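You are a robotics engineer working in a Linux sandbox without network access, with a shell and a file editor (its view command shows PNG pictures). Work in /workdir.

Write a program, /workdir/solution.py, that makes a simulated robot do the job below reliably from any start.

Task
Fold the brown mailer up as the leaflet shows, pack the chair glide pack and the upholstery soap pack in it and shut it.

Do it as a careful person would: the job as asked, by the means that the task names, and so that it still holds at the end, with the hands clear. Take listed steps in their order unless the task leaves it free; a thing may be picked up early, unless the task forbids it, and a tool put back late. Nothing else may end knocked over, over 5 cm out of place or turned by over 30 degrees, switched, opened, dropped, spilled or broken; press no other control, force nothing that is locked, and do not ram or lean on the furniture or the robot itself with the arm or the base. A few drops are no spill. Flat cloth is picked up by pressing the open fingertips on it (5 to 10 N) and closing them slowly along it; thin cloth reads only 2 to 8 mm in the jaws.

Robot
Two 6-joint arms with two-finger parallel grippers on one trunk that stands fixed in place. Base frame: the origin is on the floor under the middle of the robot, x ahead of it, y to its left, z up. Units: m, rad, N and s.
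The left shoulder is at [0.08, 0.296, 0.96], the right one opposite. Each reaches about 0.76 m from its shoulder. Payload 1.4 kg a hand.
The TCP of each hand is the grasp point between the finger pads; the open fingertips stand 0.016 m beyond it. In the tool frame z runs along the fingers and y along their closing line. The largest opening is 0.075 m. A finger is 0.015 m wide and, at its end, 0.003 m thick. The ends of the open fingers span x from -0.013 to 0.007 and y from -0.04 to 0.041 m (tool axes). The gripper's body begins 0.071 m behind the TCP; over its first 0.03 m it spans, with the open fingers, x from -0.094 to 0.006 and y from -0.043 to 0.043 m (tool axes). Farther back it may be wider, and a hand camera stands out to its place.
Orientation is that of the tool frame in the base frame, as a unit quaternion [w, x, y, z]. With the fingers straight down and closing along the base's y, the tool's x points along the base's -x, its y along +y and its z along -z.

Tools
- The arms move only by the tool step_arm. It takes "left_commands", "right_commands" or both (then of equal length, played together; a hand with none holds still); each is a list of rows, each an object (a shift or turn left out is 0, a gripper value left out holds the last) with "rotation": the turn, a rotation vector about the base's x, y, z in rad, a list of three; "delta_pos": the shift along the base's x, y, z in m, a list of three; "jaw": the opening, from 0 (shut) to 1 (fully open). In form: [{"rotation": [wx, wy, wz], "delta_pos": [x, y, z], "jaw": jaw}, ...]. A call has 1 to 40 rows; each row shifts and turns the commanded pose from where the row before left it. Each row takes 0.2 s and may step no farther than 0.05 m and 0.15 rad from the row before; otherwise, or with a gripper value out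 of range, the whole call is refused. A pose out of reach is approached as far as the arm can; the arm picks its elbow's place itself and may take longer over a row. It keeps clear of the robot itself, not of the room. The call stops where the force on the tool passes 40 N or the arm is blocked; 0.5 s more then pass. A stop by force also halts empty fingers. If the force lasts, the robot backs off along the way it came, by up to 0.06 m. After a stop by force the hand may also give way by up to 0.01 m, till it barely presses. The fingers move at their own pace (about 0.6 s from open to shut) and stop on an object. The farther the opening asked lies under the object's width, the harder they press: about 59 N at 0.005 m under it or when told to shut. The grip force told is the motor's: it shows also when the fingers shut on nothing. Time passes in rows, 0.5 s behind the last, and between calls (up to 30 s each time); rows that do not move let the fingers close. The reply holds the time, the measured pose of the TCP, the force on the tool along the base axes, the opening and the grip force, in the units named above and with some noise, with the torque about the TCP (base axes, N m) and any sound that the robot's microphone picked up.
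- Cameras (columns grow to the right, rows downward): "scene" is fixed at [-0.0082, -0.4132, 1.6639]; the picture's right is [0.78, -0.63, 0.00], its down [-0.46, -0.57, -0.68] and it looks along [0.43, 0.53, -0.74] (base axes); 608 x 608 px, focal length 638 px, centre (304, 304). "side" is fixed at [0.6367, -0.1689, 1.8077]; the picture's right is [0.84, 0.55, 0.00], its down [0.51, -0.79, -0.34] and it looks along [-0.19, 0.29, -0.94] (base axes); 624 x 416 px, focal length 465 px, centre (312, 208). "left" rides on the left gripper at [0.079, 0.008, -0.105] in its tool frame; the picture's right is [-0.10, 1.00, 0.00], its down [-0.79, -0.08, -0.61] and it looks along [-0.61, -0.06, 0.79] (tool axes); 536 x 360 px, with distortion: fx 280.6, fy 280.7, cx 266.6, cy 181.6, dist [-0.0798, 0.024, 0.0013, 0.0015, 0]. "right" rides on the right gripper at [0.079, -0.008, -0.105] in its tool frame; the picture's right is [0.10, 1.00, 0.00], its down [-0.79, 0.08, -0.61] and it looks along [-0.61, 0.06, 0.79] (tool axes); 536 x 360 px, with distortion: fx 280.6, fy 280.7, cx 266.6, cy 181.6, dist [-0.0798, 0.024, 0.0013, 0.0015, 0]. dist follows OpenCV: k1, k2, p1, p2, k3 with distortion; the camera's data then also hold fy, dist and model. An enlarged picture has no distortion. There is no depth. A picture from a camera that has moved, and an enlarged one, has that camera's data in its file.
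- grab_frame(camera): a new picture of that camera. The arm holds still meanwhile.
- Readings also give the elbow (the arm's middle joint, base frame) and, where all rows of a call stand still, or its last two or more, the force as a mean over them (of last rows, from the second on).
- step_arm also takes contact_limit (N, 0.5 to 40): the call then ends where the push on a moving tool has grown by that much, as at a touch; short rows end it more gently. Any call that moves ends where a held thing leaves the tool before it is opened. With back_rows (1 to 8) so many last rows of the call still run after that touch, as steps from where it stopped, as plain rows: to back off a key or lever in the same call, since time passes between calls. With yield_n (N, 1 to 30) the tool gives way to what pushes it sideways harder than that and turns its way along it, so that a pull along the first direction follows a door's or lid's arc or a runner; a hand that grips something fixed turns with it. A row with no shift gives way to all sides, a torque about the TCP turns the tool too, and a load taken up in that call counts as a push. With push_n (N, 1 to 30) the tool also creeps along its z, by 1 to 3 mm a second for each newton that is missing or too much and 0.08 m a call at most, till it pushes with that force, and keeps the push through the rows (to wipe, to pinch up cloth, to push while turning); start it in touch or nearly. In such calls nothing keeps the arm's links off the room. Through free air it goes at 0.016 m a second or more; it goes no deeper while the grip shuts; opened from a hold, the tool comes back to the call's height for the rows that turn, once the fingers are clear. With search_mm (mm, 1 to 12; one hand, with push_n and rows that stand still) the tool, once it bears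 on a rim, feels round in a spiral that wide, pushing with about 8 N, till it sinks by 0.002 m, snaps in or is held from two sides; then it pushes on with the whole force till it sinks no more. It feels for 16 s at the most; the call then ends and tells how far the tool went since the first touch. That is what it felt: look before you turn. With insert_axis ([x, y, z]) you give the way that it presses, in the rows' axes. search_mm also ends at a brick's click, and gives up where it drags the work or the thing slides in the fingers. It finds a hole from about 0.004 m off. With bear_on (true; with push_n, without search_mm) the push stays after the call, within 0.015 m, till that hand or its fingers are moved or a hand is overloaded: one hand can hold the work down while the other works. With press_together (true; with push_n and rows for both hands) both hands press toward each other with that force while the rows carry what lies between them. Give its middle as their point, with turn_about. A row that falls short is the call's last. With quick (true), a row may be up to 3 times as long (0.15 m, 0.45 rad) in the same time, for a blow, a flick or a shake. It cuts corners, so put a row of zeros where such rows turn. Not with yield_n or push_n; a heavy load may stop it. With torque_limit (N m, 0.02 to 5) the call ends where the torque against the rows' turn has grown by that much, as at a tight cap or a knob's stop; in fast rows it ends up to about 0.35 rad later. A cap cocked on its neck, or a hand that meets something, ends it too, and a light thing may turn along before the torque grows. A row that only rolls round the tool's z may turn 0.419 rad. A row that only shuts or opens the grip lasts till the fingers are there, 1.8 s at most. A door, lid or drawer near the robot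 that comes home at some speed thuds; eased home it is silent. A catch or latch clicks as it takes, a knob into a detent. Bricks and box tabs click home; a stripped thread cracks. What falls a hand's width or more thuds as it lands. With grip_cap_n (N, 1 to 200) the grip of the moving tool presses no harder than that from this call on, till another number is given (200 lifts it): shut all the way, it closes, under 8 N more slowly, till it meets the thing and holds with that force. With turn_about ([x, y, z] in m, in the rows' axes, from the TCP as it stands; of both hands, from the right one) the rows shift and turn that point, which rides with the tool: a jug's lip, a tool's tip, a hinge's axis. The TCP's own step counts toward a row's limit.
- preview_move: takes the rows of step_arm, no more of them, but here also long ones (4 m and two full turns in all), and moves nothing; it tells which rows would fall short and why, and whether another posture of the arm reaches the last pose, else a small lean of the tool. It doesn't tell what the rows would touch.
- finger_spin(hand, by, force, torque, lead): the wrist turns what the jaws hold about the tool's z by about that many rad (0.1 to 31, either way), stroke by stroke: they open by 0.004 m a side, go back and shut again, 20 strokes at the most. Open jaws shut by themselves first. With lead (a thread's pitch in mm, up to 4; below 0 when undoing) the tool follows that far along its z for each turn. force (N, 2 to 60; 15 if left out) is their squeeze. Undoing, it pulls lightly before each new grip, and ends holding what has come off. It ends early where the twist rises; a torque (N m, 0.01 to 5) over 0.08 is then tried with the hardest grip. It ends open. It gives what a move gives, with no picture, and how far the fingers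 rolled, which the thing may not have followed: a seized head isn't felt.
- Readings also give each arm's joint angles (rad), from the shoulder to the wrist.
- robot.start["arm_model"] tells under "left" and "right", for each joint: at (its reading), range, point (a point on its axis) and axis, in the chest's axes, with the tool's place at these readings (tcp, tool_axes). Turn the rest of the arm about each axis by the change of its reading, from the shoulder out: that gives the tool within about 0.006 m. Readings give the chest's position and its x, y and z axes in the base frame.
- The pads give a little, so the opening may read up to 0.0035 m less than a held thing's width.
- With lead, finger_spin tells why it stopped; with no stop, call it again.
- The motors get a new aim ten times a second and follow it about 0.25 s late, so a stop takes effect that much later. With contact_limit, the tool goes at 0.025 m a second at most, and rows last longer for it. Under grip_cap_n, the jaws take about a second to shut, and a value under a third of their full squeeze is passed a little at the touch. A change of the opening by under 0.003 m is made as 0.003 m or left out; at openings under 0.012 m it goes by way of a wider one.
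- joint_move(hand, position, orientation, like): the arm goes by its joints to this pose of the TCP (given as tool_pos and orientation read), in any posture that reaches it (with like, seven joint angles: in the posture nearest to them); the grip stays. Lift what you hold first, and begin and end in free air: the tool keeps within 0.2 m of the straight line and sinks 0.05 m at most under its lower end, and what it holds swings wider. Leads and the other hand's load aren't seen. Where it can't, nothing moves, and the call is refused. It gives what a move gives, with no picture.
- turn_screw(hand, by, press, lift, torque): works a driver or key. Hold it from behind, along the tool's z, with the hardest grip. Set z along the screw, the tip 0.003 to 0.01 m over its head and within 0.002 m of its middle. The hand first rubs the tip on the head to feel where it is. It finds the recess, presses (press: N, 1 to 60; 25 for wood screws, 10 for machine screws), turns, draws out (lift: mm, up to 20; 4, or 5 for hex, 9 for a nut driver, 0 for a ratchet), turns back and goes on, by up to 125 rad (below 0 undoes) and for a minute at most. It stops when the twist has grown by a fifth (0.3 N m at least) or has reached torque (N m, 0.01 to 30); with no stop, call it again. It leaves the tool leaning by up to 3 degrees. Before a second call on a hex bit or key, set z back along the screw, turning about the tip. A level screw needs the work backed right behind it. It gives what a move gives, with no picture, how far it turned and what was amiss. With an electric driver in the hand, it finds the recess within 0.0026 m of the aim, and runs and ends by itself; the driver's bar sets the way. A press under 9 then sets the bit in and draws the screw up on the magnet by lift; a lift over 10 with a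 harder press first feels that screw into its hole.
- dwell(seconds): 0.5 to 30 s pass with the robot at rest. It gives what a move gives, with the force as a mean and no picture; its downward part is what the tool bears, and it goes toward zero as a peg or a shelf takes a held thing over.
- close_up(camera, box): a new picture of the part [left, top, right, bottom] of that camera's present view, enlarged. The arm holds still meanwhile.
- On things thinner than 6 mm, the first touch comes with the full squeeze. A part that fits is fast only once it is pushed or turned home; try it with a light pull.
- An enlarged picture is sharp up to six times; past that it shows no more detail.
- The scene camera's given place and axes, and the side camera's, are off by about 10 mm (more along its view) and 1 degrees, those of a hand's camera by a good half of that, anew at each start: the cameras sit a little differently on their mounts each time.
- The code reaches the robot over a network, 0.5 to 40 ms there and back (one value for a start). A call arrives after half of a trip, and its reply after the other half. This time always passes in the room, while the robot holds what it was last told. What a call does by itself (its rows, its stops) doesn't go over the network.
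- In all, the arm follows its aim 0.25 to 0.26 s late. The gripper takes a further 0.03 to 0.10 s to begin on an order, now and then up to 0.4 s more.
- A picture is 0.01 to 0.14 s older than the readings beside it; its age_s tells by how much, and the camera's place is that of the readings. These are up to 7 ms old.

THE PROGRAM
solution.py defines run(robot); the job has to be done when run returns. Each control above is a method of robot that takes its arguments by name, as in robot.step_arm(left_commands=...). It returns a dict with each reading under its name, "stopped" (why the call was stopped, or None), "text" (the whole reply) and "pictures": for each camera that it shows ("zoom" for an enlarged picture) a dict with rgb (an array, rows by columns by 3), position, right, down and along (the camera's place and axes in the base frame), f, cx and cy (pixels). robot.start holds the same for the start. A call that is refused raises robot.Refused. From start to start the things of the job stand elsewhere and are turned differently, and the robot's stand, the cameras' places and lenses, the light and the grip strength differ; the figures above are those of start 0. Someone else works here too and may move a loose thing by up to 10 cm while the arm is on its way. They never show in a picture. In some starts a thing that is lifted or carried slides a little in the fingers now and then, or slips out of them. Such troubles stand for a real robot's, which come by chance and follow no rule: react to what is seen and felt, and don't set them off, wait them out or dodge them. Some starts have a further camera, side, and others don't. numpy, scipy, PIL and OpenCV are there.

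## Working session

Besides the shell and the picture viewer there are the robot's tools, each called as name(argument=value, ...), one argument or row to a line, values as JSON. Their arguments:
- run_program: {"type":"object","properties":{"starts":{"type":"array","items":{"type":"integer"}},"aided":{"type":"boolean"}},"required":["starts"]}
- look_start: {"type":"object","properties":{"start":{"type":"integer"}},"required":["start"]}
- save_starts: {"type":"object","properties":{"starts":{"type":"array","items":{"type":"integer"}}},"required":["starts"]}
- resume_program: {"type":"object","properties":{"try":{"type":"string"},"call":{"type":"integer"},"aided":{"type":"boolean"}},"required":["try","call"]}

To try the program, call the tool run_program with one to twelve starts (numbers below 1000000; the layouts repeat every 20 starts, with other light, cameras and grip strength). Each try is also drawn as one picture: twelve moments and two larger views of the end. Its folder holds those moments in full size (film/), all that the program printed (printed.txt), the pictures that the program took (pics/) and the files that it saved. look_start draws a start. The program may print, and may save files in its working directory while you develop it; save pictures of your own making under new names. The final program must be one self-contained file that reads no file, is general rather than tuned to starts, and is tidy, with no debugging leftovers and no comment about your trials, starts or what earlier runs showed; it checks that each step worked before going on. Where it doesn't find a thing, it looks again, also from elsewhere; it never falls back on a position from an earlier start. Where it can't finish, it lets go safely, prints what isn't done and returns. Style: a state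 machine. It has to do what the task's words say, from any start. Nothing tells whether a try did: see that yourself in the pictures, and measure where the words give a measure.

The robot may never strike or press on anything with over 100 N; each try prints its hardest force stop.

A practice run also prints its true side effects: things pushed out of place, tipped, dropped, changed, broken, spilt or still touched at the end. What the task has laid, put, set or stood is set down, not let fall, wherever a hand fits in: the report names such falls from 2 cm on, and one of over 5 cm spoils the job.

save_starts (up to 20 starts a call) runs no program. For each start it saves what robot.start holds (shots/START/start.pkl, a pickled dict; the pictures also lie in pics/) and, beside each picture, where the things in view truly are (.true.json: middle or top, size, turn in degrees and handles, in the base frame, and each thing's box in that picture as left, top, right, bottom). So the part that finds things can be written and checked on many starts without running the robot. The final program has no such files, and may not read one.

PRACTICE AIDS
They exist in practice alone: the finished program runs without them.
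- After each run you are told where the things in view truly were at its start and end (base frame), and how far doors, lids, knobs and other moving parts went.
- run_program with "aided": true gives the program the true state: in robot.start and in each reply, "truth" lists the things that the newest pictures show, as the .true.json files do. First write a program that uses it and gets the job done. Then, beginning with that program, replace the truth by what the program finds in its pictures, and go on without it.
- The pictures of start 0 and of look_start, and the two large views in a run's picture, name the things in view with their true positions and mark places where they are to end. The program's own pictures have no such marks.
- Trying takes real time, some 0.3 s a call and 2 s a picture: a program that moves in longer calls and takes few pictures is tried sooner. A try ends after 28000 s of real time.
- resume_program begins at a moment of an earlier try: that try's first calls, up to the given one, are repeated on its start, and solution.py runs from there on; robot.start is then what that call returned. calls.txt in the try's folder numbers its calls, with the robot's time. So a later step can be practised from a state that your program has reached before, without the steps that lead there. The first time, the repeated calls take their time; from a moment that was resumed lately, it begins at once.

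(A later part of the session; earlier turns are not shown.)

```bash
cd /workdir/dev; cat c6_hands.py d_dev.py c8_run.py c_head.py
```

```text
# ------------------------------------------------------------ hands and eyes

TABLE_GUESS = 0.74
CHEST_FRONT = 0.18
WORK_X = 0.425
FULL_GRIP = 200


def room_at(arm, tip, tool):
    """How much room a pose leaves to the joints' ends and to the robot's chest, in metres."""
    camera = tip + tool @ vec(0.08, 0, -0.12)
    return min(0.3 * joint_margin(arm.joints_for(tip, tool)), camera[0] - 0.02 - CHEST_FRONT)


def easiest(arm, options, poses):
    """The first option whose poses all leave enough room, or else the one that leaves most."""
    return max(options, key=lambda option: min(0.036, *(room_at(arm, *pose) for pose in poses(option))))


def leaning_home(arm, tip, lean):
    """Tool axes that lean toward the arm's own shoulder."""
    away = tip - arm_root(arm.hand)
    return rot_z(np.arctan2(away[1], away[0])) @ rot_y(-rad(lean)) @ DOWN


def calibrate(arms, sightings, blank):
    """Fit the arms' errors and the blank's pose to the sightings of it; give the blank."""
    def misfit(values, only=None):
        errors = {s: values[4 + 36 * n:40 + 36 * n] for n, s in enumerate(arms)}
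        misses = []
        for s, q, way, gravity, seen_axes, seen_place in sightings:
            if only not in (None, s):
                misses.append(np.full(6, np.nan))
                continue
            axes, place = arms[s].camera_at(q, way, errors[s], gravity)
            twist = turn_of(rot_z(values[3]) @ seen_axes @ axes.T)
            shift = values[:3] + rot_z(values[3]) @ seen_place - place + np.cross(twist, 0.15 * axes[:, 2])
            misses.append(np.r_[shift / 0.0005, twist / 0.002])
        return np.concatenate(misses + [(errors[s] - ERROR_MEAN) / ERROR_SPREAD for s in arms])

    values = np.concatenate([blank.centre, [blank.yaw]] + [arm.errors for arm in arms.values()])
    owners = [None] * 4 + [s for s in arms for _ in range(36)]
    for _ in range(2):
        miss = misfit(values)
        slopes = [misfit(values + 1e-6 * step, owner) - miss for step, owner in zip(np.eye(len(values)), owners)]
        values = values - np.linalg.lstsq(np.nan_to_num(slopes).T / 1e-6, miss, rcond=None)[0]
    if np.sqrt(np.mean(misfit(values)[:-72] ** 2)) > 2.5:
        raise Unfinished("the views of the blank do not agree")
    for n, arm in enumerate(arms.values()):
        arm.errors = values[4 + 36 * n:40 + 36 * n]
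    return Mailer(values[:3], rot_z(values[3]))


class Hands:
    """Moving, holding and looking: what all the steps of the job are made of."""

    def __init__(self, robot):
        self.robot = robot
        self.arms = {s: Arm(NAME[s], robot.start) for s in (LEFT, RIGHT)}
        self.box, self.mat = None, None
        self.holding = {}
        self.heard = ""

    # Moving

    def path(self, s):
        return Path(self.arms[s])

    def go(self, *paths, **options):
        reply = play(self.robot, self.arms.values(), *paths, **options)
        self.heard += str(reply.get("heard", ""))

    def fly(self, *paths, **options):
        """Move through free air, which also shows how the arms trail their commands."""
        before = [path.arm.q for path in paths]
        self.go(*(path.wait(2) for path in paths), **options)
        for path, q in zip(paths, before):
            path.arm.settle(q)

    def come_to(self, s, tip, tool, opening, distance):
        """Bring a hand to that distance short of a pose; give the path that goes on to it."""
        self.fly(self.path(s).grip(opening).swing(tip - distance * tool[:, 2], tool), grip_cap_n=FULL_GRIP)
        return self.path(s).line(tip - 0.015 * tool[:, 2], speed=0.08).line(tip, rows=4).wait(1)

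    def rest(self, *sides):
        """Take these hands up beside the mailer, from where their cameras see it."""
        paths = []
        for s in sides:
            tip = self.box.at(s * 195, -20, 135)
            tip[0] = max(tip[0], 0.33)
            tool = easiest(self.arms[s], [self.box.hand(s * 25, pitch) for pitch in (0, 10, 20, 30)],
                           lambda tool: [(tip, tool)])
            path = self.path(s)
            if np.linalg.norm(path.tip - tip) > 0.025 or np.linalg.norm(turn_of(path.tool @ tool.T)) > 0.25:
                paths.append(path.swing(tip, tool).grip(0, 2))
        if paths:
            self.fly(*paths)

    def backed_out(self, path, height):
        """Add a way back along the fingers, till the tips are that high over the table."""
        rise = self.box.centre[2] + height - path.tip[2]
        return path.line(path.tip - path.tool[:, 2] * np.clip(rise / -path.tool[2, 2], 0.02, 0.16), speed=0.1)

    # Holding the mailer

    def press(self, s, u, v, leans=tuple(product((20, 35), (0, 10, 20, 30)))):
        """Press the mailer's floor onto the mat with the shut fingertips."""
        tip = self.box.at(u, v, 3)
        tool = easiest(self.arms[s], [self.box.hand(s * roll, pitch) for roll, pitch in leans],
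                       lambda tool: [(tip, tool), (tip - 0.1 * tool[:, 2], tool)])
        self.go(self.come_to(s, tip, tool, 0, 0.1).line(force=-12 * EZ, rows=2).wait(1))
        self.holding[s] = "floor"

    def pinch(self, s, tip, tool, opening, distance, what, thinnest=0.001, thickest=0.005):
        """Take card between the fingers and check that it is there."""
        self.go(self.come_to(s, tip, tool, opening, distance).grip(0, 6))
        self.holding[s] = what
        if not thinnest < self.arms[s].width < thickest:
            raise Unfinished(f"the {NAME[s]} hand missed the {what}")

    def let_go(self, s):
        """Take a hand off what it holds, and back to its rest."""
        what = self.holding.pop(s, None)
        if what:
            path = self.path(s).line(force=np.zeros(3), rows=2).wait(1)
            if what == "wall's top":
                path.line(path.tip + 0.02 * EZ)
            elif what != "floor":
                self.go(path)
                path = self.path(s).grip(32, 4)
            self.go(self.backed_out(path, 0.105), may_lose=True)
        self.rest(s)

    # Looking

    def view(self, camera):
        picture = self.robot.grab_frame(camera=camera)["pictures"][camera]
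        solids = [part for arm in self.arms.values() for part in arm.solids(arm.hand != camera)]
        for arm in self.arms.values():
            if arm.hand == camera:
                return View(picture, arm.camera_at(arm.measured, arm.way), solids, 1 + np.linalg.norm(arm.force) / 4)
        return View(picture, camera_pose(picture), solids)

    def look(self, moved=(), fixed=()):
        """See where the mailer stands and how it is bent; moved: the creases that may have changed much."""
        self.rest(*(s for s in self.arms if s not in self.holding))
        views = [self.view(NAME[s]) for s in self.arms]
        self.box = self.measure(views, moved, fixed)

    def measure(self, views, moved, fixed):
        box = fit_mailer(self.box, views, moved, fixed)
        if box is None:
            raise Unfinished("the mailer was not seen where it should be")
        return box

    def standby(self, s):
        """The pose in which a hand is out of the other's way and overlooks the table."""
        return vec(0.3, 0.46 if s == LEFT else -0.27, 0.97), rot_z(s * 0.8) @ rot_y(-0.3) @ DOWN

    def stand_by(self, swivel=0.0):
        poses = {s: self.standby(s) for s in self.arms}
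        self.fly(*(self.path(s).travel(tip, rot_z(s * swivel) @ tool).grip(0) for s, (tip, tool) in poses.items()))

    def viewpoints(self, s, count):
        """Poses that show the flat blank to a hand's camera and differ as much as they can."""
        arm, random, found = self.arms[s], np.random.default_rng(count), []

        def shows_outline(axes, place):
            x, y, z = ((self.box.centre + OUTLINE @ self.box.axes.T / 1000 - place) @ axes).T
            seen = OUTLINE[(np.abs(x) < 0.85 * z) & (y > -0.55 * z) & (y < np.minimum(np.abs(x) - 0.2 * z, 0.2 * z))]
            return len(seen) > 140 and np.linalg.eigvalsh(np.cov(seen[:, :2].T))[0] > 55 ** 2

        for _ in range(20000):
            lean, heading = random.uniform(0, 0.85), random.uniform(-np.pi, np.pi)
            tool = turn(lean * vec(np.cos(heading), np.sin(heading), 0)) @ rot_z(random.uniform(-2.2, 2.7)) @ DOWN
            eye, gaze = tool @ vec(0.08, 0, -0.12), tool @ vec(-0.3, 0, 0.95)
            target = self.box.at(random.uniform(-70, 70), random.uniform(-20, 100), 0)
            tip = target + gaze * (random.uniform(0.06, 0.15) + eye[2]) / min(gaze[2], -0.1) - eye
            spots = np.array([tip, tip + eye, tip - tool @ (WRIST_TO_TCP + TIP)])
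            clear = (spots[:, 0].min() > 0.235 and spots[1, 2] > target[2] + 0.1 and gaze[2] < -0.6
                     and np.all(spots[:, :2].max(0) < self.box.centre[:2] + (0.17, 0.16)))
            q = inverse(arm.hand, tip - tool @ TIP, tool) if clear else None
            if joint_margin(q) > 0.15 and shows_outline(tool @ arm.mount[0], tip + eye):
                found.append((q, tip, tool))
                if len(found) == 15 * count:
                    break
        if not found:
            raise Unfinished(f"the {NAME[s]} hand cannot look at the mailer")
        joints = np.array([pose[0] for pose in found]) * (1, 1, 1, 1, 1, 0.6)
        chosen = [np.abs(joints - joints.mean(0)).sum(1).argmin()]
        while len(chosen) < count:
            chosen.append(np.min([np.linalg.norm(joints - joints[k], axis=1) for k in chosen], 0).argmax())
        tour = [chosen.pop(0)]
        while chosen:
            tour.append(chosen.pop(np.abs(joints[chosen] - joints[tour[-1]]).max(1).argmin()))
        return [found[k][1:] for k in tour]

    def sight_blank(self, count):
        """Calibrate both arms on the flat blank, with that many views each, and find it and the mat."""
        sightings, views = [], []
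        for s, arm in self.arms.items():
            for tip, tool in self.viewpoints(s, count):
                self.fly(self.path(s).grip(0).travel(tip, tool).wait(2))
                view = self.view(arm.hand)
                seen = blank_in_view(self.box, view)
                if seen is not None:
                    view.axes, view.place = seen.axes.T @ view.axes, seen.local(view.place) / 1000
                    sightings.append((s, arm.measured, arm.way, gravity_torques(arm.hand, arm.measured),
                                      view.axes, view.place))
                    views.append(view)
                    self.box = calibrate(self.arms, sightings, self.box)
            self.fly(self.path(s).travel(*self.standby(s)))
            if sum(sighting[0] == s for sighting in sightings) < 0.6 * count:
                raise Unfinished(f"the {arm.hand} hand's camera did not see the blank")
        for view in views:
            view.axes, view.place = self.box.axes @ view.axes, self.box.at(*view.place * 1000)
        self.mat = find_mat(views, self.box)


# ---- development wrapper
import pickle,base64,zlib,time,traceback
np.set_printoptions(precision=3,suppress=True,linewidth=200)
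nums=lambda v:'('+','.join(f'{a:.0f}' for a in v)+')'
TRUE={n:'brown mailer '+{'front':'front wall','back':'back wall','tuck':'tuck flap'}.get(n,n.replace('outer','outer wall').replace('inner','inner wall').replace(' top',' wall top').replace('wing','lid wing')) for n in CREASES}
SH={n:''.join(w[0] for w in n.split()) if ' ' in n else n[0].upper() for n in CREASES}
class Spy:
    def __init__(s,robot): s.r=robot;s.Refused=robot.Refused;s.start=robot.start;s.calls=0;s.job=None;s.time=0
    def __getattr__(s,n):
        def f(**k):
            r=getattr(s.r,n)(**k);s.calls+=1;s.time=r.get('time_s',s.time)
            if s.job is not None:
                for t in r.get('truth',[]): s.job.T[t['name']]=t;s.job.fresh[t['name']]=s.calls
                if n=='grab_frame': s.job.pics.append(r['pictures'][k['camera']])
            if r.get('heard'): print('  heard',r['heard'])
            for key in r:
                if 'out of reach' in key: print('  !',key[:5],r[key][:90])
            if r.get('stopped'): print('  stop',r['stopped'][:200])
            return r
        return f
def felt(a):
    pts,ax,p,T=chain(a.hand,a.measured);J=np.cross(ax,p+T@TIP-pts);w=1/(LAG_SCATTER*STIFFNESS)
    return a.force+np.linalg.lstsq(J*w[:,None],STIFFNESS*(a.q-a.measured)*w,rcond=None)[0]
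class Halt(BaseException): pass
class Dev(Job):
    G=None;n=0;state=''
    def __init__(s,robot): super().__init__(robot);s.T={};s.fresh={};s.pics=[]
    def enter(s,state,index):
        if index>=STOP: raise Halt
        s.state=state.name;r=s.robot;s.pics=[];d={k:v for k,v in s.__dict__.items() if k!='robot'};d['index']=index;d['calls']=r.calls+1
        d['arms']={k:a.__dict__ for k,a in s.arms.items()};d['packs']=[p.__dict__ for p in s.packs];d['box']=s.box and s.box.__dict__
        if not DRY and r.calls>getattr(s,'calls0',0): r.dwell(seconds=.5);pickle.dump(d,open(f'{r.calls}.state','wb'))
        print(f'[{index}] {state.name} call {r.calls} t{r.time:.0f}')
    def truth(s,since):
        "true box in my frame, and the angles seen lately"
        if s.G is None or s.fresh.get('brown mailer',-1)<since: return None,{}
        m=s.T['brown mailer'];R,t=s.G;A={n:s.T[k]['now'] for n,k in TRUE.items() if k in s.T and s.fresh.get(k,-1)>=since}
        return Mailer(vec(*(R@vec(*m['centre'])+t)[:2],s.box.centre[2]),R@rot_z(rad(m['yaw']))),A
    def sight_blank(s,count):
        super().sight_blank(count)
        if 'brown mailer' in s.T:
            m=s.T['brown mailer'];R=rot_z(s.box.yaw-rad(m['yaw']));s.G=R,s.box.centre-R@vec(*m['centre'][:2],.74)
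            print('  gauge',nums((s.box.centre-vec(*m['centre'][:2],.74))*1e3),round(np.degrees(wrap(s.box.yaw-rad(m['yaw']))),1),'mat',s.mat)
    def view(s,camera):
        v=super().view(camera);v.raw=(s.pics[-1],(v.axes,v.place),[p for a in s.arms.values() for p in a.solids(a.hand!=camera)],v.unsteady)
        if s.state.startswith(('find','calib')): s.keep(dict(raw=[v.raw],box=s.box and s.box.__dict__,T=s.T,cam=camera),'cal')
        if s.state.startswith('pack'): s.keep(dict(raw=[v.raw],box=s.box.__dict__,T=s.T,G=s.G,state=s.state),'pk')
        return v
    def keep(s,d,kind):
        if not DRY: s.n+=1;open(f'{s.n:03d}.{kind}','wb').write(zlib.compress(pickle.dumps(d),1))
    def measure(s,views,moved,fixed):
        since=s.robot.calls-1;exp=s.box
        if CHEAT and 'side' in s.cams: s.robot.grab_frame(camera='side')
        true,A=s.truth(since);s.keep(dict(raw=[v.raw for v in views],box=exp.__dict__,moved=moved,fixed=fixed,true=true and true.__dict__,A=A,state=s.state,holding=dict(s.holding)),'look')
        got=fit_mailer(exp,views,moved,fixed);o=f'  look{s.n} '
        dev=lambda a,b:nums(b.local(a.centre)[:2])+f'y{np.degrees(wrap(a.yaw-b.yaw)):.1f}'
        if got is None: o+='LOST '
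        else: o+='%d/%d '%edge_support(got,views)+'moved'+dev(got,exp)+' '+' '.join(f'{SH[n]}={got.angles[n]:.0f}' for n in CREASES if n in moved or abs(got.angles[n]-exp.angles[n])>4)
        if true is not None:
            g=got or exp;o+=' | err'+dev(g,true)+(f" tilt{s.T['brown mailer']['tilt']}" if s.T['brown mailer']['tilt'] else '')+' '+' '.join(f'{SH[n]}:{a:.0f}' for n,a in A.items() if n in moved or abs(a-g.angles[n])>5)
            if CHEAT:
                if got is None or np.linalg.norm(g.centre-true.centre)>.004 or abs(wrap(g.yaw-true.yaw))>.035: g=true.bent(g.angles);o+=' CHEAT'
                got=g.bent({n:a for n,a in A.items() if n not in fixed})
        print(o)
        if got is None: raise Unfinished('the mailer was not seen where it should be')
        return got
    def grasp_for(s,pack,least):
        g=super().grasp_for(pack,least);t=s.T.get(pack.name);o=''
        if t and s.G: o='err'+nums(1e3*pack.axes.T@(pack.centre-s.G[0]@vec(*t['centre'])-s.G[1]))+' y%.0f'%np.degrees(wrap(2*(np.arctan2(pack.axes[1,0],pack.axes[0,0])-rad(t['yaw'])-np.arctan2(s.G[0][1,0],s.G[0][0,0])))/2)
        print('  pack',pack.centre[:2],round(np.degrees(np.arctan2(pack.axes[1,0],pack.axes[0,0]))),'fit%.2f'%pack.fit,g and g[2],o);return g
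    def lies_inside(s,pack,*a):
        ok=super().lies_inside(pack,*a);t=s.T.get(pack.name);o=''
        if t and s.G: o=' true'+nums(s.box.local(s.G[0]@vec(*t['centre'])+s.G[1]))+' y%.0f'%((t['yaw']-np.degrees(s.box.yaw))%180)
        print('  inside',ok,'fit%.2f'%pack.fit,nums(s.box.local(pack.centre)),'y%.0f'%(np.degrees(np.arctan2(pack.axes[1,0],pack.axes[0,0])-s.box.yaw)%180),o);return ok
    def tip_up(s,side):
        e=super().tip_up(side)
        if LOUD or 'experiment' in globals(): print('  tipped',e)
        return e
    def pinch(s,side,*a,**k):
        try: super().pinch(side,*a,**k)
        finally: r=s.arms[side];print('  pinch',round(r.width*1e3,1),nums(s.box.local(r.tip()[0])-s.box.local(a[0])))
    def go(s,*paths,**k):
        super().go(*paths,**k)
        if LOUD and any(w in s.state for w in LOUD):
            _,A=s.truth(-1);old=s.__dict__.setdefault('old',{});o=[f'{SH[n]}={a:.0f}' for n,a in A.items() if abs(a-old.get(n,0))>=2];old.update({n:a for n,a in A.items() if abs(a-old.get(n,0))>=2})
            print('   ',*[f"{p.arm.hand[0]}{nums(s.box.local(p.arm.tip()[0]))} d{nums(s.box.axes.T@(p.arm.tip()[0]-p.tip)*1e3)} f{nums(s.box.axes.T@felt(p.arm))} w{p.arm.width*1e3:.0f}" for p in paths],*o)
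    def recover(s):
        if not RECOVER:
            if 'side' in s.cams: s.robot.grab_frame(camera='side')
            raise Halt
        super().recover()
def run(robot):
    spy=Spy(robot);index=0
    if BLOB:
        d=pickle.loads(zlib.decompress(base64.b64decode(BLOB)));job=Dev.__new__(Dev);index=job.index0=d.pop('index');spy.calls=job.calls0=d.pop('calls');job.__dict__.update(d);job.robot=spy;job.__dict__.setdefault('pressed',False);job.__dict__.setdefault('slides',0)
        def mk(c,v): o=c.__new__(c);o.__dict__.update(v);return o
        job.arms={k:mk(Arm,v) for k,v in d['arms'].items()};job.packs=[mk(Pack,{'taken_at':None,**v}) for v in d['packs']];job.box=d['box'] and mk(Mailer,d['box']);index=job.index0=[t.name for t in make_states(job)].index(job.state)
    else: job=Dev(spy);job.cams=list(robot.start['pictures']);job.T={t['name']:t for t in robot.start.get('truth',[])}
    spy.job=job;t0=time.time()
    if 'experiment' in globals(): return experiment(job)
    try: print('RESULT',work(job,make_states(job),index))
    except Halt: print('HALT')
    except Exception: print(traceback.format_exc()[-900:])
    if job.G: print('end',*[f'{SH[n]}:{a:.0f}' for n,a in job.truth(-1)[1].items() if n in('lid','tuck','left wing','right wing')])
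    print(f'calls {spy.calls} t{spy.time:.0f} real {time.time()-t0:.0f}')


def run(robot):
    job = Job(robot)
    undone = work(job, make_states(job))
    if undone:
        attempt(job, "let go", job.withdraw)
        print("Not done: " + "; ".join(undone))
    else:
        print("The mailer is folded, packed and shut.")
"""Fold the brown mailer, pack the two packs in it and shut it.

The job is a state machine (make_states and work, at the end of this file). Each state is one fold or one pack,
and it is over only when the hand cameras, the jaws or the click of the tabs show that it has worked.
The flat blank, whose shape is known, first serves as the target on which both arms and their cameras are
calibrated. The arms are soft, so every motion is laid out in joint angles together with the force that it exerts.
"""
```

```bash
cd /workdir/dev; cat c2_arm.py c3_box.py
```

```text
# ------------------------------------------------------------------- arms

ROW_TIME = 0.2
STIFFNESS = vec(80, 80, 80, 10, 10, 10)
FARTHEST_AIM = 0.08    # with its aim farther beyond the hand, the robot takes the arm for blocked
STRETCHED = 0.7        # with its elbow straighter than this, an arm does not follow its commands exactly
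TIP = vec(-0.002, 0, 0.016)


def block(xs, ys, zs):
    return np.array([(x, y, z) for x in xs for y in ys for z in zs], float)


# The shape of the hand in tool axes, and the thickness of the arm.
FINGER = [np.vstack([block((-0.008, 0.005), (0, 0.002), [0.016]), block((-0.036, 0.007), (0, 0.008), [-0.013])]),
          np.vstack([block((-0.036, 0.007), (0, 0.008), [-0.013]), block((-0.085, 0.008), (0, 0.022), [-0.055])])]
PALM = block((-0.09, 0.008), (-0.062, 0.062), (-0.056, -0.075))
WRIST = [block((-0.094, 0.008), (-0.06, 0.06), (-0.07, -0.125)), block((-0.08, -0.005), (-0.04, 0.04), (-0.12, -0.21)),
         block((0, 0.1), (-0.02, 0.02), (-0.09, -0.145))]
BALL = block(*[(-0.035, 0.035)] * 3)

# What sets the true hand apart from its reading, and how large each part may be.
ERROR_SPREAD = np.concatenate([
    [0.012] * 3, [0.015] * 3,                    # shift and turn of the arm's foot
    [0.012, 0.015, 0.015, 0.04, 0.04, 0.015],    # joint offsets
    [0, 0.001, 0.002, 0.01, 0.01, 0],            # sag per N m
    [0.001] * 6,                                 # backlash
    [0.006] * 6,                                 # scale of the joint readings
    [0.005] * 3, [0.01] * 3]) + 1e-6             # shift and turn of the hand camera
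ERROR_MEAN = np.zeros(36)
ERROR_MEAN[18:24] = -0.0015

# How far each joint stays behind its aim: friction, friction per N m, droop per N m, and offset.
LAG_MEAN = np.array([[5.8, 1.5, 0, 0.5], [7, 1.55, 0.5, -7], [9, 1.1, -1, 1],
                     [10, 7, -4, 2.5], [10.7, 15, -7.5, 1.8], [10.6, 10, 0, 0]]) / 1000
LAG_SPREAD = np.array([[1, 0, 0, 1], [1.5, 0.2, 0.4, 3], [1.5, 0.2, 0.5, 3],
                       [1.5, 3, 2, 2], [1.5, 3, 2, 1], [1, 0, 0, 2]]) / 1000
LAG_SCATTER = vec(2.5, 3.6, 5, 4.5, 2.5, 3.2) / 1000


class Unfinished(Exception):
    """A step that cannot be done or did not work."""


class Stopped(Unfinished):
    """A motion that the robot broke off."""


class Arm:
    """One arm: its calibration, its friction and the pose that it was last told."""

    def __init__(self, hand, reply):
        self.hand = hand
        self.errors = ERROR_MEAN.copy()
        self.lag = LAG_MEAN.copy()
        self.lag_doubt = np.array([np.diag(row ** 2) for row in LAG_SPREAD])
        self.read(reply)
        self.q = self.measured.copy()
        self.way = np.zeros(6)
        self.aim = self.q
        self.astray = False
        self.force = np.zeros(3)
        self.jaw = min(1.0, self.width / 0.075)
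        self.told = self.reading
        picture = reply["pictures"][hand]
        axes, place = camera_pose(picture)
        self.mount = self.told[1].T @ axes, self.told[1].T @ (place - self.told[0])

    def read(self, reply):
        self.measured = vec(*reply[self.hand + "_joint angles"])[[0, 1, 3, 4, 5, 6]]
        self.width = reply[self.hand + "_gripper_width"]
        self.reading = vec(*reply[self.hand + "_tool_pos"]), from_quaternion(reply[self.hand + "_orientation"])

    def pose_at(self, q, way=0.0, errors=None, gravity=None):
        """The true pose of the tool at these joint readings."""
        e = self.errors if errors is None else errors
        gravity = gravity_torques(self.hand, q) if gravity is None else gravity
        true_q = q + e[6:12] + e[12:18] * gravity + e[18:24] * way + e[24:30] * (q - Q_MIDDLE)
        p, tool = chain(self.hand, true_q)[2:]
        root, lean = arm_root(self.hand), turn(e[3:6])
        return root + e[:3] + lean @ (p - root), lean @ tool

    def camera_at(self, q, way=0.0, errors=None, gravity=None):
        e = self.errors if errors is None else errors
        p, tool = self.pose_at(q, way, e, gravity)
        return tool @ turn(e[33:36]) @ self.mount[0], p + tool @ (self.mount[1] + e[30:33])

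    def tip(self, planned=False):
        """Where the middle between the fingertips is, and the tool's axes."""
        p, tool = self.pose_at(self.q) if planned else self.pose_at(self.measured, self.way)
        return p + tool @ TIP, tool

    def solids(self, with_arm):
        """Clouds of points, each round a convex part of the hand or the arm."""
        p, tool = self.pose_at(self.measured, self.way)
        clouds = [(part + (0, self.width / 2, 0)) * (1, s, 1) for part in FINGER for s in (1, -1)]
        clouds = [p + part @ tool.T for part in clouds + [PALM] + (WRIST if with_arm else [])]
        if with_arm:
            joints, axes = chain(self.hand, self.measured)[:2]
            clouds.append(joints[4] + 0.06 * SIDE[self.hand] * axes[4] + BALL)
            clouds += [np.linspace(a + BALL, b + BALL, 6).reshape(-1, 3) for a, b in zip(joints[1:4], joints[2:5])]
        return clouds

    def joints_for(self, tip, tool):
        """The joint readings that put the fingertips there, or None."""
        p = tip - tool @ TIP
        aim_p, aim_tool = p, tool
        q = inverse(self.hand, p, tool)
        if q is None:
            aim_p = p + 0.03 * unit(arm_root(self.hand) - p)
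        for _ in range(4):
            q = inverse(self.hand, aim_p, aim_tool)
            if q is None:
                return None
            got_p, got_tool = self.pose_at(q)
            aim_p, aim_tool = aim_p + p - got_p, tool @ got_tool.T @ aim_tool
        return q

    def joints_near(self, tip, tool):
        """The joint readings for a pose; at the edge of its reach the hand leans a little."""
        axes = [unit(np.cross(-tool[:, 2], arm_root(self.hand) - tip))]
        for lean in np.arange(0, 15, 1.5):
            q = max((self.joints_for(tip, turn(rad(lean) * axis) @ tool) for axis in axes), key=joint_margin)
            if joint_margin(q) > 0:
                return q
            axes[1:] = [*tool.T, *-tool.T]
        raise Unfinished(f"a place is out of the {self.hand} hand's reach: {tip} {q}")

    def lag_terms(self, torque=0.0):
        gravity = gravity_torques(self.hand, self.q)
        return np.column_stack([self.way, self.way * np.abs(torque - gravity), gravity, np.ones(6)])

    def settle(self, before):
        """Learn from a motion through free air that began at these joint angles."""
        if self.q[2] < STRETCHED:
            return
        missed_by = np.linalg.norm(self.tip()[0] - self.tip(planned=True)[0])
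        if self.astray or missed_by > 0.008 or np.abs(self.q - self.measured).max() > 0.03:
            self.told = chain(self.hand, self.aim - self.q + self.measured)[2:]
            self.astray = False
            return
        for j, terms in enumerate(self.lag_terms()):
            if abs(self.way[j]) == 1 and abs(self.q[j] - before[j]) > 0.015:
                miss = self.aim[j] - self.measured[j] - terms @ self.lag[j]
                spread = self.lag_doubt[j] @ terms
                variance = terms @ spread + LAG_SCATTER[j] ** 2
                if miss * miss < 12 * variance:
                    self.lag[j] += spread * miss / variance
                    self.lag_doubt[j] -= np.outer(spread, spread) / variance

    def give_in(self):
        """Take the place where the arm has come to rest as its plan."""
        self.q, self.force = self.measured.copy(), np.zeros(3)

    def advance(self, q, jaw, force):
        """The pose to tell the arm so that its joints go on to q and it pushes with that force."""
        self.way = np.clip(self.way + (q - self.q) / 0.0015, -1, 1)
        self.q, self.jaw, self.force = q, jaw, force
        points, axes, p, tool = chain(self.hand, q)
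        levers = np.cross(axes, p + tool @ TIP - points)
        torque = levers @ force
        torque *= FARTHEST_AIM / max(np.linalg.norm(torque / STIFFNESS @ levers), FARTHEST_AIM)
        aim = q + (self.lag_terms(torque) * self.lag).sum(1) + torque / STIFFNESS
        aim = np.clip(aim, Q_LOW + 0.012, Q_HIGH - 0.012)
        self.aim = aim
        return *chain(self.hand, aim)[2:], jaw


class Path:
    """A motion of one arm, laid out as joint angles for every row."""

    def __init__(self, arm):
        self.arm = arm
        self.rows = []
        self.q, self.jaw, self.force = arm.q, arm.jaw, arm.force
        self.tip, self.tool = arm.tip(planned=True)

    def add(self, q, force=None):
        self.q = q
        self.force = self.force if force is None else force
        self.rows.append((q, self.jaw, self.force))

    def line(self, tip=None, tool=None, speed=0.06, force=None, rows=None):
        tip = self.tip if tip is None else tip
        tool = self.tool if tool is None else tool
        start_force = self.force
        force = start_force if force is None else np.asarray(force, float)
        rotation = turn_of(tool @ self.tool.T)
        length = max(np.linalg.norm(tip - self.tip), 0.15 * np.linalg.norm(rotation))
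        count = rows or max(1, int(np.ceil(length / (speed * ROW_TIME))))
        for f in parts(count):
            q = self.arm.joints_near(self.tip + f * (tip - self.tip), turn(f * rotation) @ self.tool)
            self.add(q, start_force + f * (force - start_force))
        self.tip, self.tool = tip, tool
        return self

    def reachable_part(self, tip):
        """Go toward a place as far as the arm reaches."""
        for point in np.linspace(self.tip, tip, 8)[1:]:
            if joint_margin(self.arm.joints_for(point, self.tool)) <= 0:
                break
            self.line(point, rows=1)
        return self

    def swing(self, tip, tool, speed=0.6):
        """Go to a pose by the joints."""
        start, q = self.q, self.arm.joints_near(tip, tool)
        count = int(np.abs((q - start) * [1.5, 1.5, 1.3, 1, 1, 0.7]).max() / (speed * ROW_TIME)) + 2
        for f in parts(count):
            self.add(start + (q - start) * (0.6 * f + 0.4 * f * f * (3 - 2 * f)))
        self.tip, self.tool = tip, tool
        return self

    def swivel(self, point, rotation, rows):
        """Turn the hand about a point."""
        tip, tool = self.tip, self.tool
        for f in parts(rows):
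            self.line(point + turn(f * rotation) @ (tip - point), turn(f * rotation) @ tool)
        return self

    def travel(self, tip, tool, speed=0.6):
        """Turn as in a swing, but keep the fingertips at least as high as on the straight way."""
        start, first = self.tip, len(self.rows)
        self.swing(tip, tool, speed)
        count = len(self.rows) - first
        for k in range(count - 1):
            q, jaw, force = self.rows[first + k]
            p, axes = self.arm.pose_at(q)
            f = (k + 1) / count
            straight = self.arm.joints_for(start + (tip - start) * (0.6 * f + 0.4 * f * f * (3 - 2 * f)), axes)
            if joint_margin(straight) > 0:
                self.rows[first + k] = straight, jaw, force
        return self

    def grip(self, millimetres, rows=0):
        self.jaw = min(1.0, millimetres / 75)
        return self.wait(rows)

    def wait(self, rows):
        for _ in range(rows):
            self.add(self.q)
        return self


def rows_between(start, goals):
    """Rows that lead one or both hands through the goals: their commands, their poses and their goals' numbers."""
    commands = {hand + "_commands": [] for hand in start}
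    poses, numbers = [start], []
    for k, goal in enumerate(goals):
        steps = {hand: (p - poses[-1][hand][0], turn_of(tool @ poses[-1][hand][1].T))
                 for hand, (p, tool, _) in goal.items()}
        cuts = 1 + int(max(max(np.linalg.norm(d) / 0.049, np.linalg.norm(w) / 0.148) for d, w in steps.values()))
        if len(numbers) + cuts > 40:
            break
        for hand, (shift, rotation) in steps.items():
            row = {"delta_pos": (shift / cuts).tolist(), "rotation": (rotation / cuts).tolist(),
                   "jaw": float(goal[hand][2])}
            commands[hand + "_commands"] += [row] * cuts
        poses += [{hand: (goal[hand][0] - (1 - f) * shift, turn((f - 1) * rotation) @ goal[hand][1])
                   for hand, (shift, rotation) in steps.items()} for f in parts(cuts)]
        numbers += [k] * cuts
    return commands, poses[1:], numbers


def row_named(message, count):
    """The index of the row that a message names, or else of the last one."""
    row = re.search(r"row (\d+)", message)
    return min(int(row.group(1)), count) - 1 if row else count - 1


def play(robot, arms, *paths, may_lose=False, **options):
    """Run the paths of one or both arms together."""
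    count = max(len(path.rows) for path in paths)
    for path in paths:
        path.wait(count - len(path.rows))
    goals = [{path.arm.hand: path.arm.advance(*path.rows[k]) for path in paths} for k in range(count)]
    moving = [path.arm for path in paths]
    while goals:
        commands, poses, numbers = rows_between({arm.hand: arm.told for arm in moving}, goals)
        reply = robot.step_arm(**commands, **options)
        for arm in arms:
            arm.read(reply)
        if not reply["stopped"]:
            # A row that falls short is the call's last.
            short = " ".join(str(reply[key]) for key in reply if "hand out of reach" in key)
            last = row_named(short, len(numbers))
            for arm in moving:
                arm.told, arm.astray = poses[last][arm.hand], arm.astray or bool(short)
            goals = goals[numbers[last] + 1:]
            continue
        # A stop takes the aim of both arms back to where they are, and with it their push.
        for arm in arms:
            arm.told, arm.astray = arm.reading, True
        if not (may_lose and "left the tool" in reply["stopped"]):
            for arm in arms:
                arm.give_in()
            raise Stopped("a motion was stopped: " + reply["stopped"])
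        for arm in arms:
            if arm not in moving:
                play(robot, arms, Path(arm).wait(2), may_lose=True)
        goals = goals[numbers[row_named(reply["stopped"], len(numbers))]:]
    return reply


# ----------------------------------------------------------------- mailer
# The blank is laid out in millimetres: u to the right, v toward the lid.

THICK = 3.0
EAR = [(90.3, 59.5), (137.7, 59.5), (141.9, 63.5), (141.9, 101.2), (116.9, 115.2), (90.3, 117)]
WING = [(82.5 + 53.2 * t, 122 + 46.6 * t * t) for t in np.linspace(0, 1, 7)] + [(135.7, 204), (82.5, 222.8)]
TUCK = [(77.2, 229.5)] + [(57.2 + 20 * np.cos(a), 266 + 20 * np.sin(a)) for a in np.linspace(0, HALF_PI, 5)]
SLOTS = [[(u + a, v + b) for a, b in ((-2.2, -11.7), (-2.2, 11.7), (2.2, 11.7), (2.2, -11.7))]
         for u in (-86.3, 86.3) for v in (-29.7, 29.7)]
FRONT = [(0, -108), (5.5, -109.5), (9.5, -113.5), (11, -119), (90.3, -119), (90.3, -56.5)]


def mirrored(half):
    return half + [(-u, v) for u, v in half[::-1] if u]


def make_panels():
    """For each panel: its parent, a point on its crease, the way away from the crease, its outline."""
    panels = {
        "base": (None, (0, 0), (0, 1), mirrored([(93.3, -56.5), (93.3, 56.5)])),
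        "front": ("base", (0, -56.5), (0, -1), mirrored(FRONT)),
        "back": ("base", (0, 56.5), (0, 1), mirrored([(90.3, 56.5), (90.3, 119.4)])),
        "lid": ("back", (0, 119.4), (0, 1), mirrored([(82.5, 119.4), (82.5, 229.5)])),
        "tuck": ("lid", (0, 229.5), (0, 1), mirrored(TUCK))}
    for side, s in (("right", 1), ("left", -1)):
        for name, parent, crease, outline in (
                ("front ear", "front", 90.3, [(u, -v) for u, v in EAR[::-1]]),
                ("back ear", "back", 90.3, EAR),
                ("wing", "lid", 82.5, WING),
                ("outer", "base", 93.3, [(93.3, -57.8), (156.3, -57.8), (156.3, 57.8), (93.3, 57.8)]),
                ("top", side + " outer", 156.3, [(156.3, -53.9), (163.2, -53.6), (163.2, 53.6), (156.3, 53.9)]),
                ("inner", side + " top", 163.2, [(163.2, -53.6), (223, -50.6), (223, 50.6), (163.2, 53.6)])):
            panels[f"{side} {name}"] = parent, (s * crease, 0), (s, 0), [(s * u, v) for u, v in outline[::s]]
    return {name: (parent, vec(*point, THICK / 2), vec(*away, 0), np.array(outline))
            for name, (parent, point, away, outline) in panels.items()}


PANELS = make_panels()
CREASES = [name for name in PANELS if name != "base"]


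def panel_frame(name, angles):
    """The turn and shift that take the flat blank's points to where this panel stands."""
    parent, point, away, _ = PANELS[name]
    if parent is None:
        return np.eye(3), np.zeros(3)
    axes, shift = panel_frame(parent, angles)
    fold = turn(np.cross(away, EZ) * rad(angles[name]))
    return axes @ fold, shift + axes @ (point - fold @ point)


class Mailer:
    """Where the mailer's floor lies, and by how many degrees each crease is bent."""

    def __init__(self, centre, axes, angles=None):
        self.centre, self.axes = centre, axes
        self.angles = {**dict.fromkeys(CREASES, 0.0), **(angles or {})}

    @property
    def yaw(self):
        return np.arctan2(self.axes[1, 0], self.axes[0, 0])

    def bent(self, angles):
        return Mailer(self.centre, self.axes, {**self.angles, **angles})

    def moved(self, shift, rotation=(0, 0, 0)):
        return Mailer(self.centre + shift, turn(rotation) @ self.axes, self.angles)

    def toward(self, other, part):
        return self.moved(part * (other.centre - self.centre), part * turn_of(other.axes @ self.axes.T))

    def at(self, u, v, z):
        return self.centre + self.axes @ vec(u, v, z) / 1000

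    def way(self, u, v, z):
        return self.axes @ vec(u, v, z)

    def local(self, points):
        return (points - self.centre) @ self.axes * 1000

    def frame(self, name):
        """The panel's axes, and the place of the flat blank's origin in the panel's plane."""
        axes, shift = panel_frame(name, self.angles)
        return self.axes @ axes, self.at(*shift)

    def on(self, name, u, v, z=THICK / 2):
        axes, origin = self.frame(name)
        return origin + axes @ vec(u, v, z) / 1000

    def polygons(self):
        frames = [(self.frame(name), PANELS[name][3]) for name in PANELS]
        return [origin + (outline @ axes[:, :2].T + axes[:, 2] * THICK / 2) / 1000
                for (axes, origin), outline in frames]

    def walls_toward(self, eye):
        """The panels that stand between an eye and the inside of the folded mailer."""
        sides = [np.prod((np.array([eye, self.at(0, 0, 15)]) - origin) @ axes[:, 2])
                 for axes, origin in map(self.frame, PANELS)]
        return [polygon for polygon, side in zip(self.polygons(), sides) if side < 0]

    def hand(self, roll, pitch, spin=0.0):
        """Tool axes: leant to the right by roll and to the front by pitch, and spun round the fingers."""
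        return self.axes @ rot_y(rad(roll)) @ rot_x(rad(pitch)) @ rot_z(rad(spin) + HALF_PI) @ DOWN

    def flap(self, s):
        """How far the inner wall of this side is bent against the outer one."""
        return self.angles[NAME[s] + " top"] + self.angles[NAME[s] + " inner"]
```

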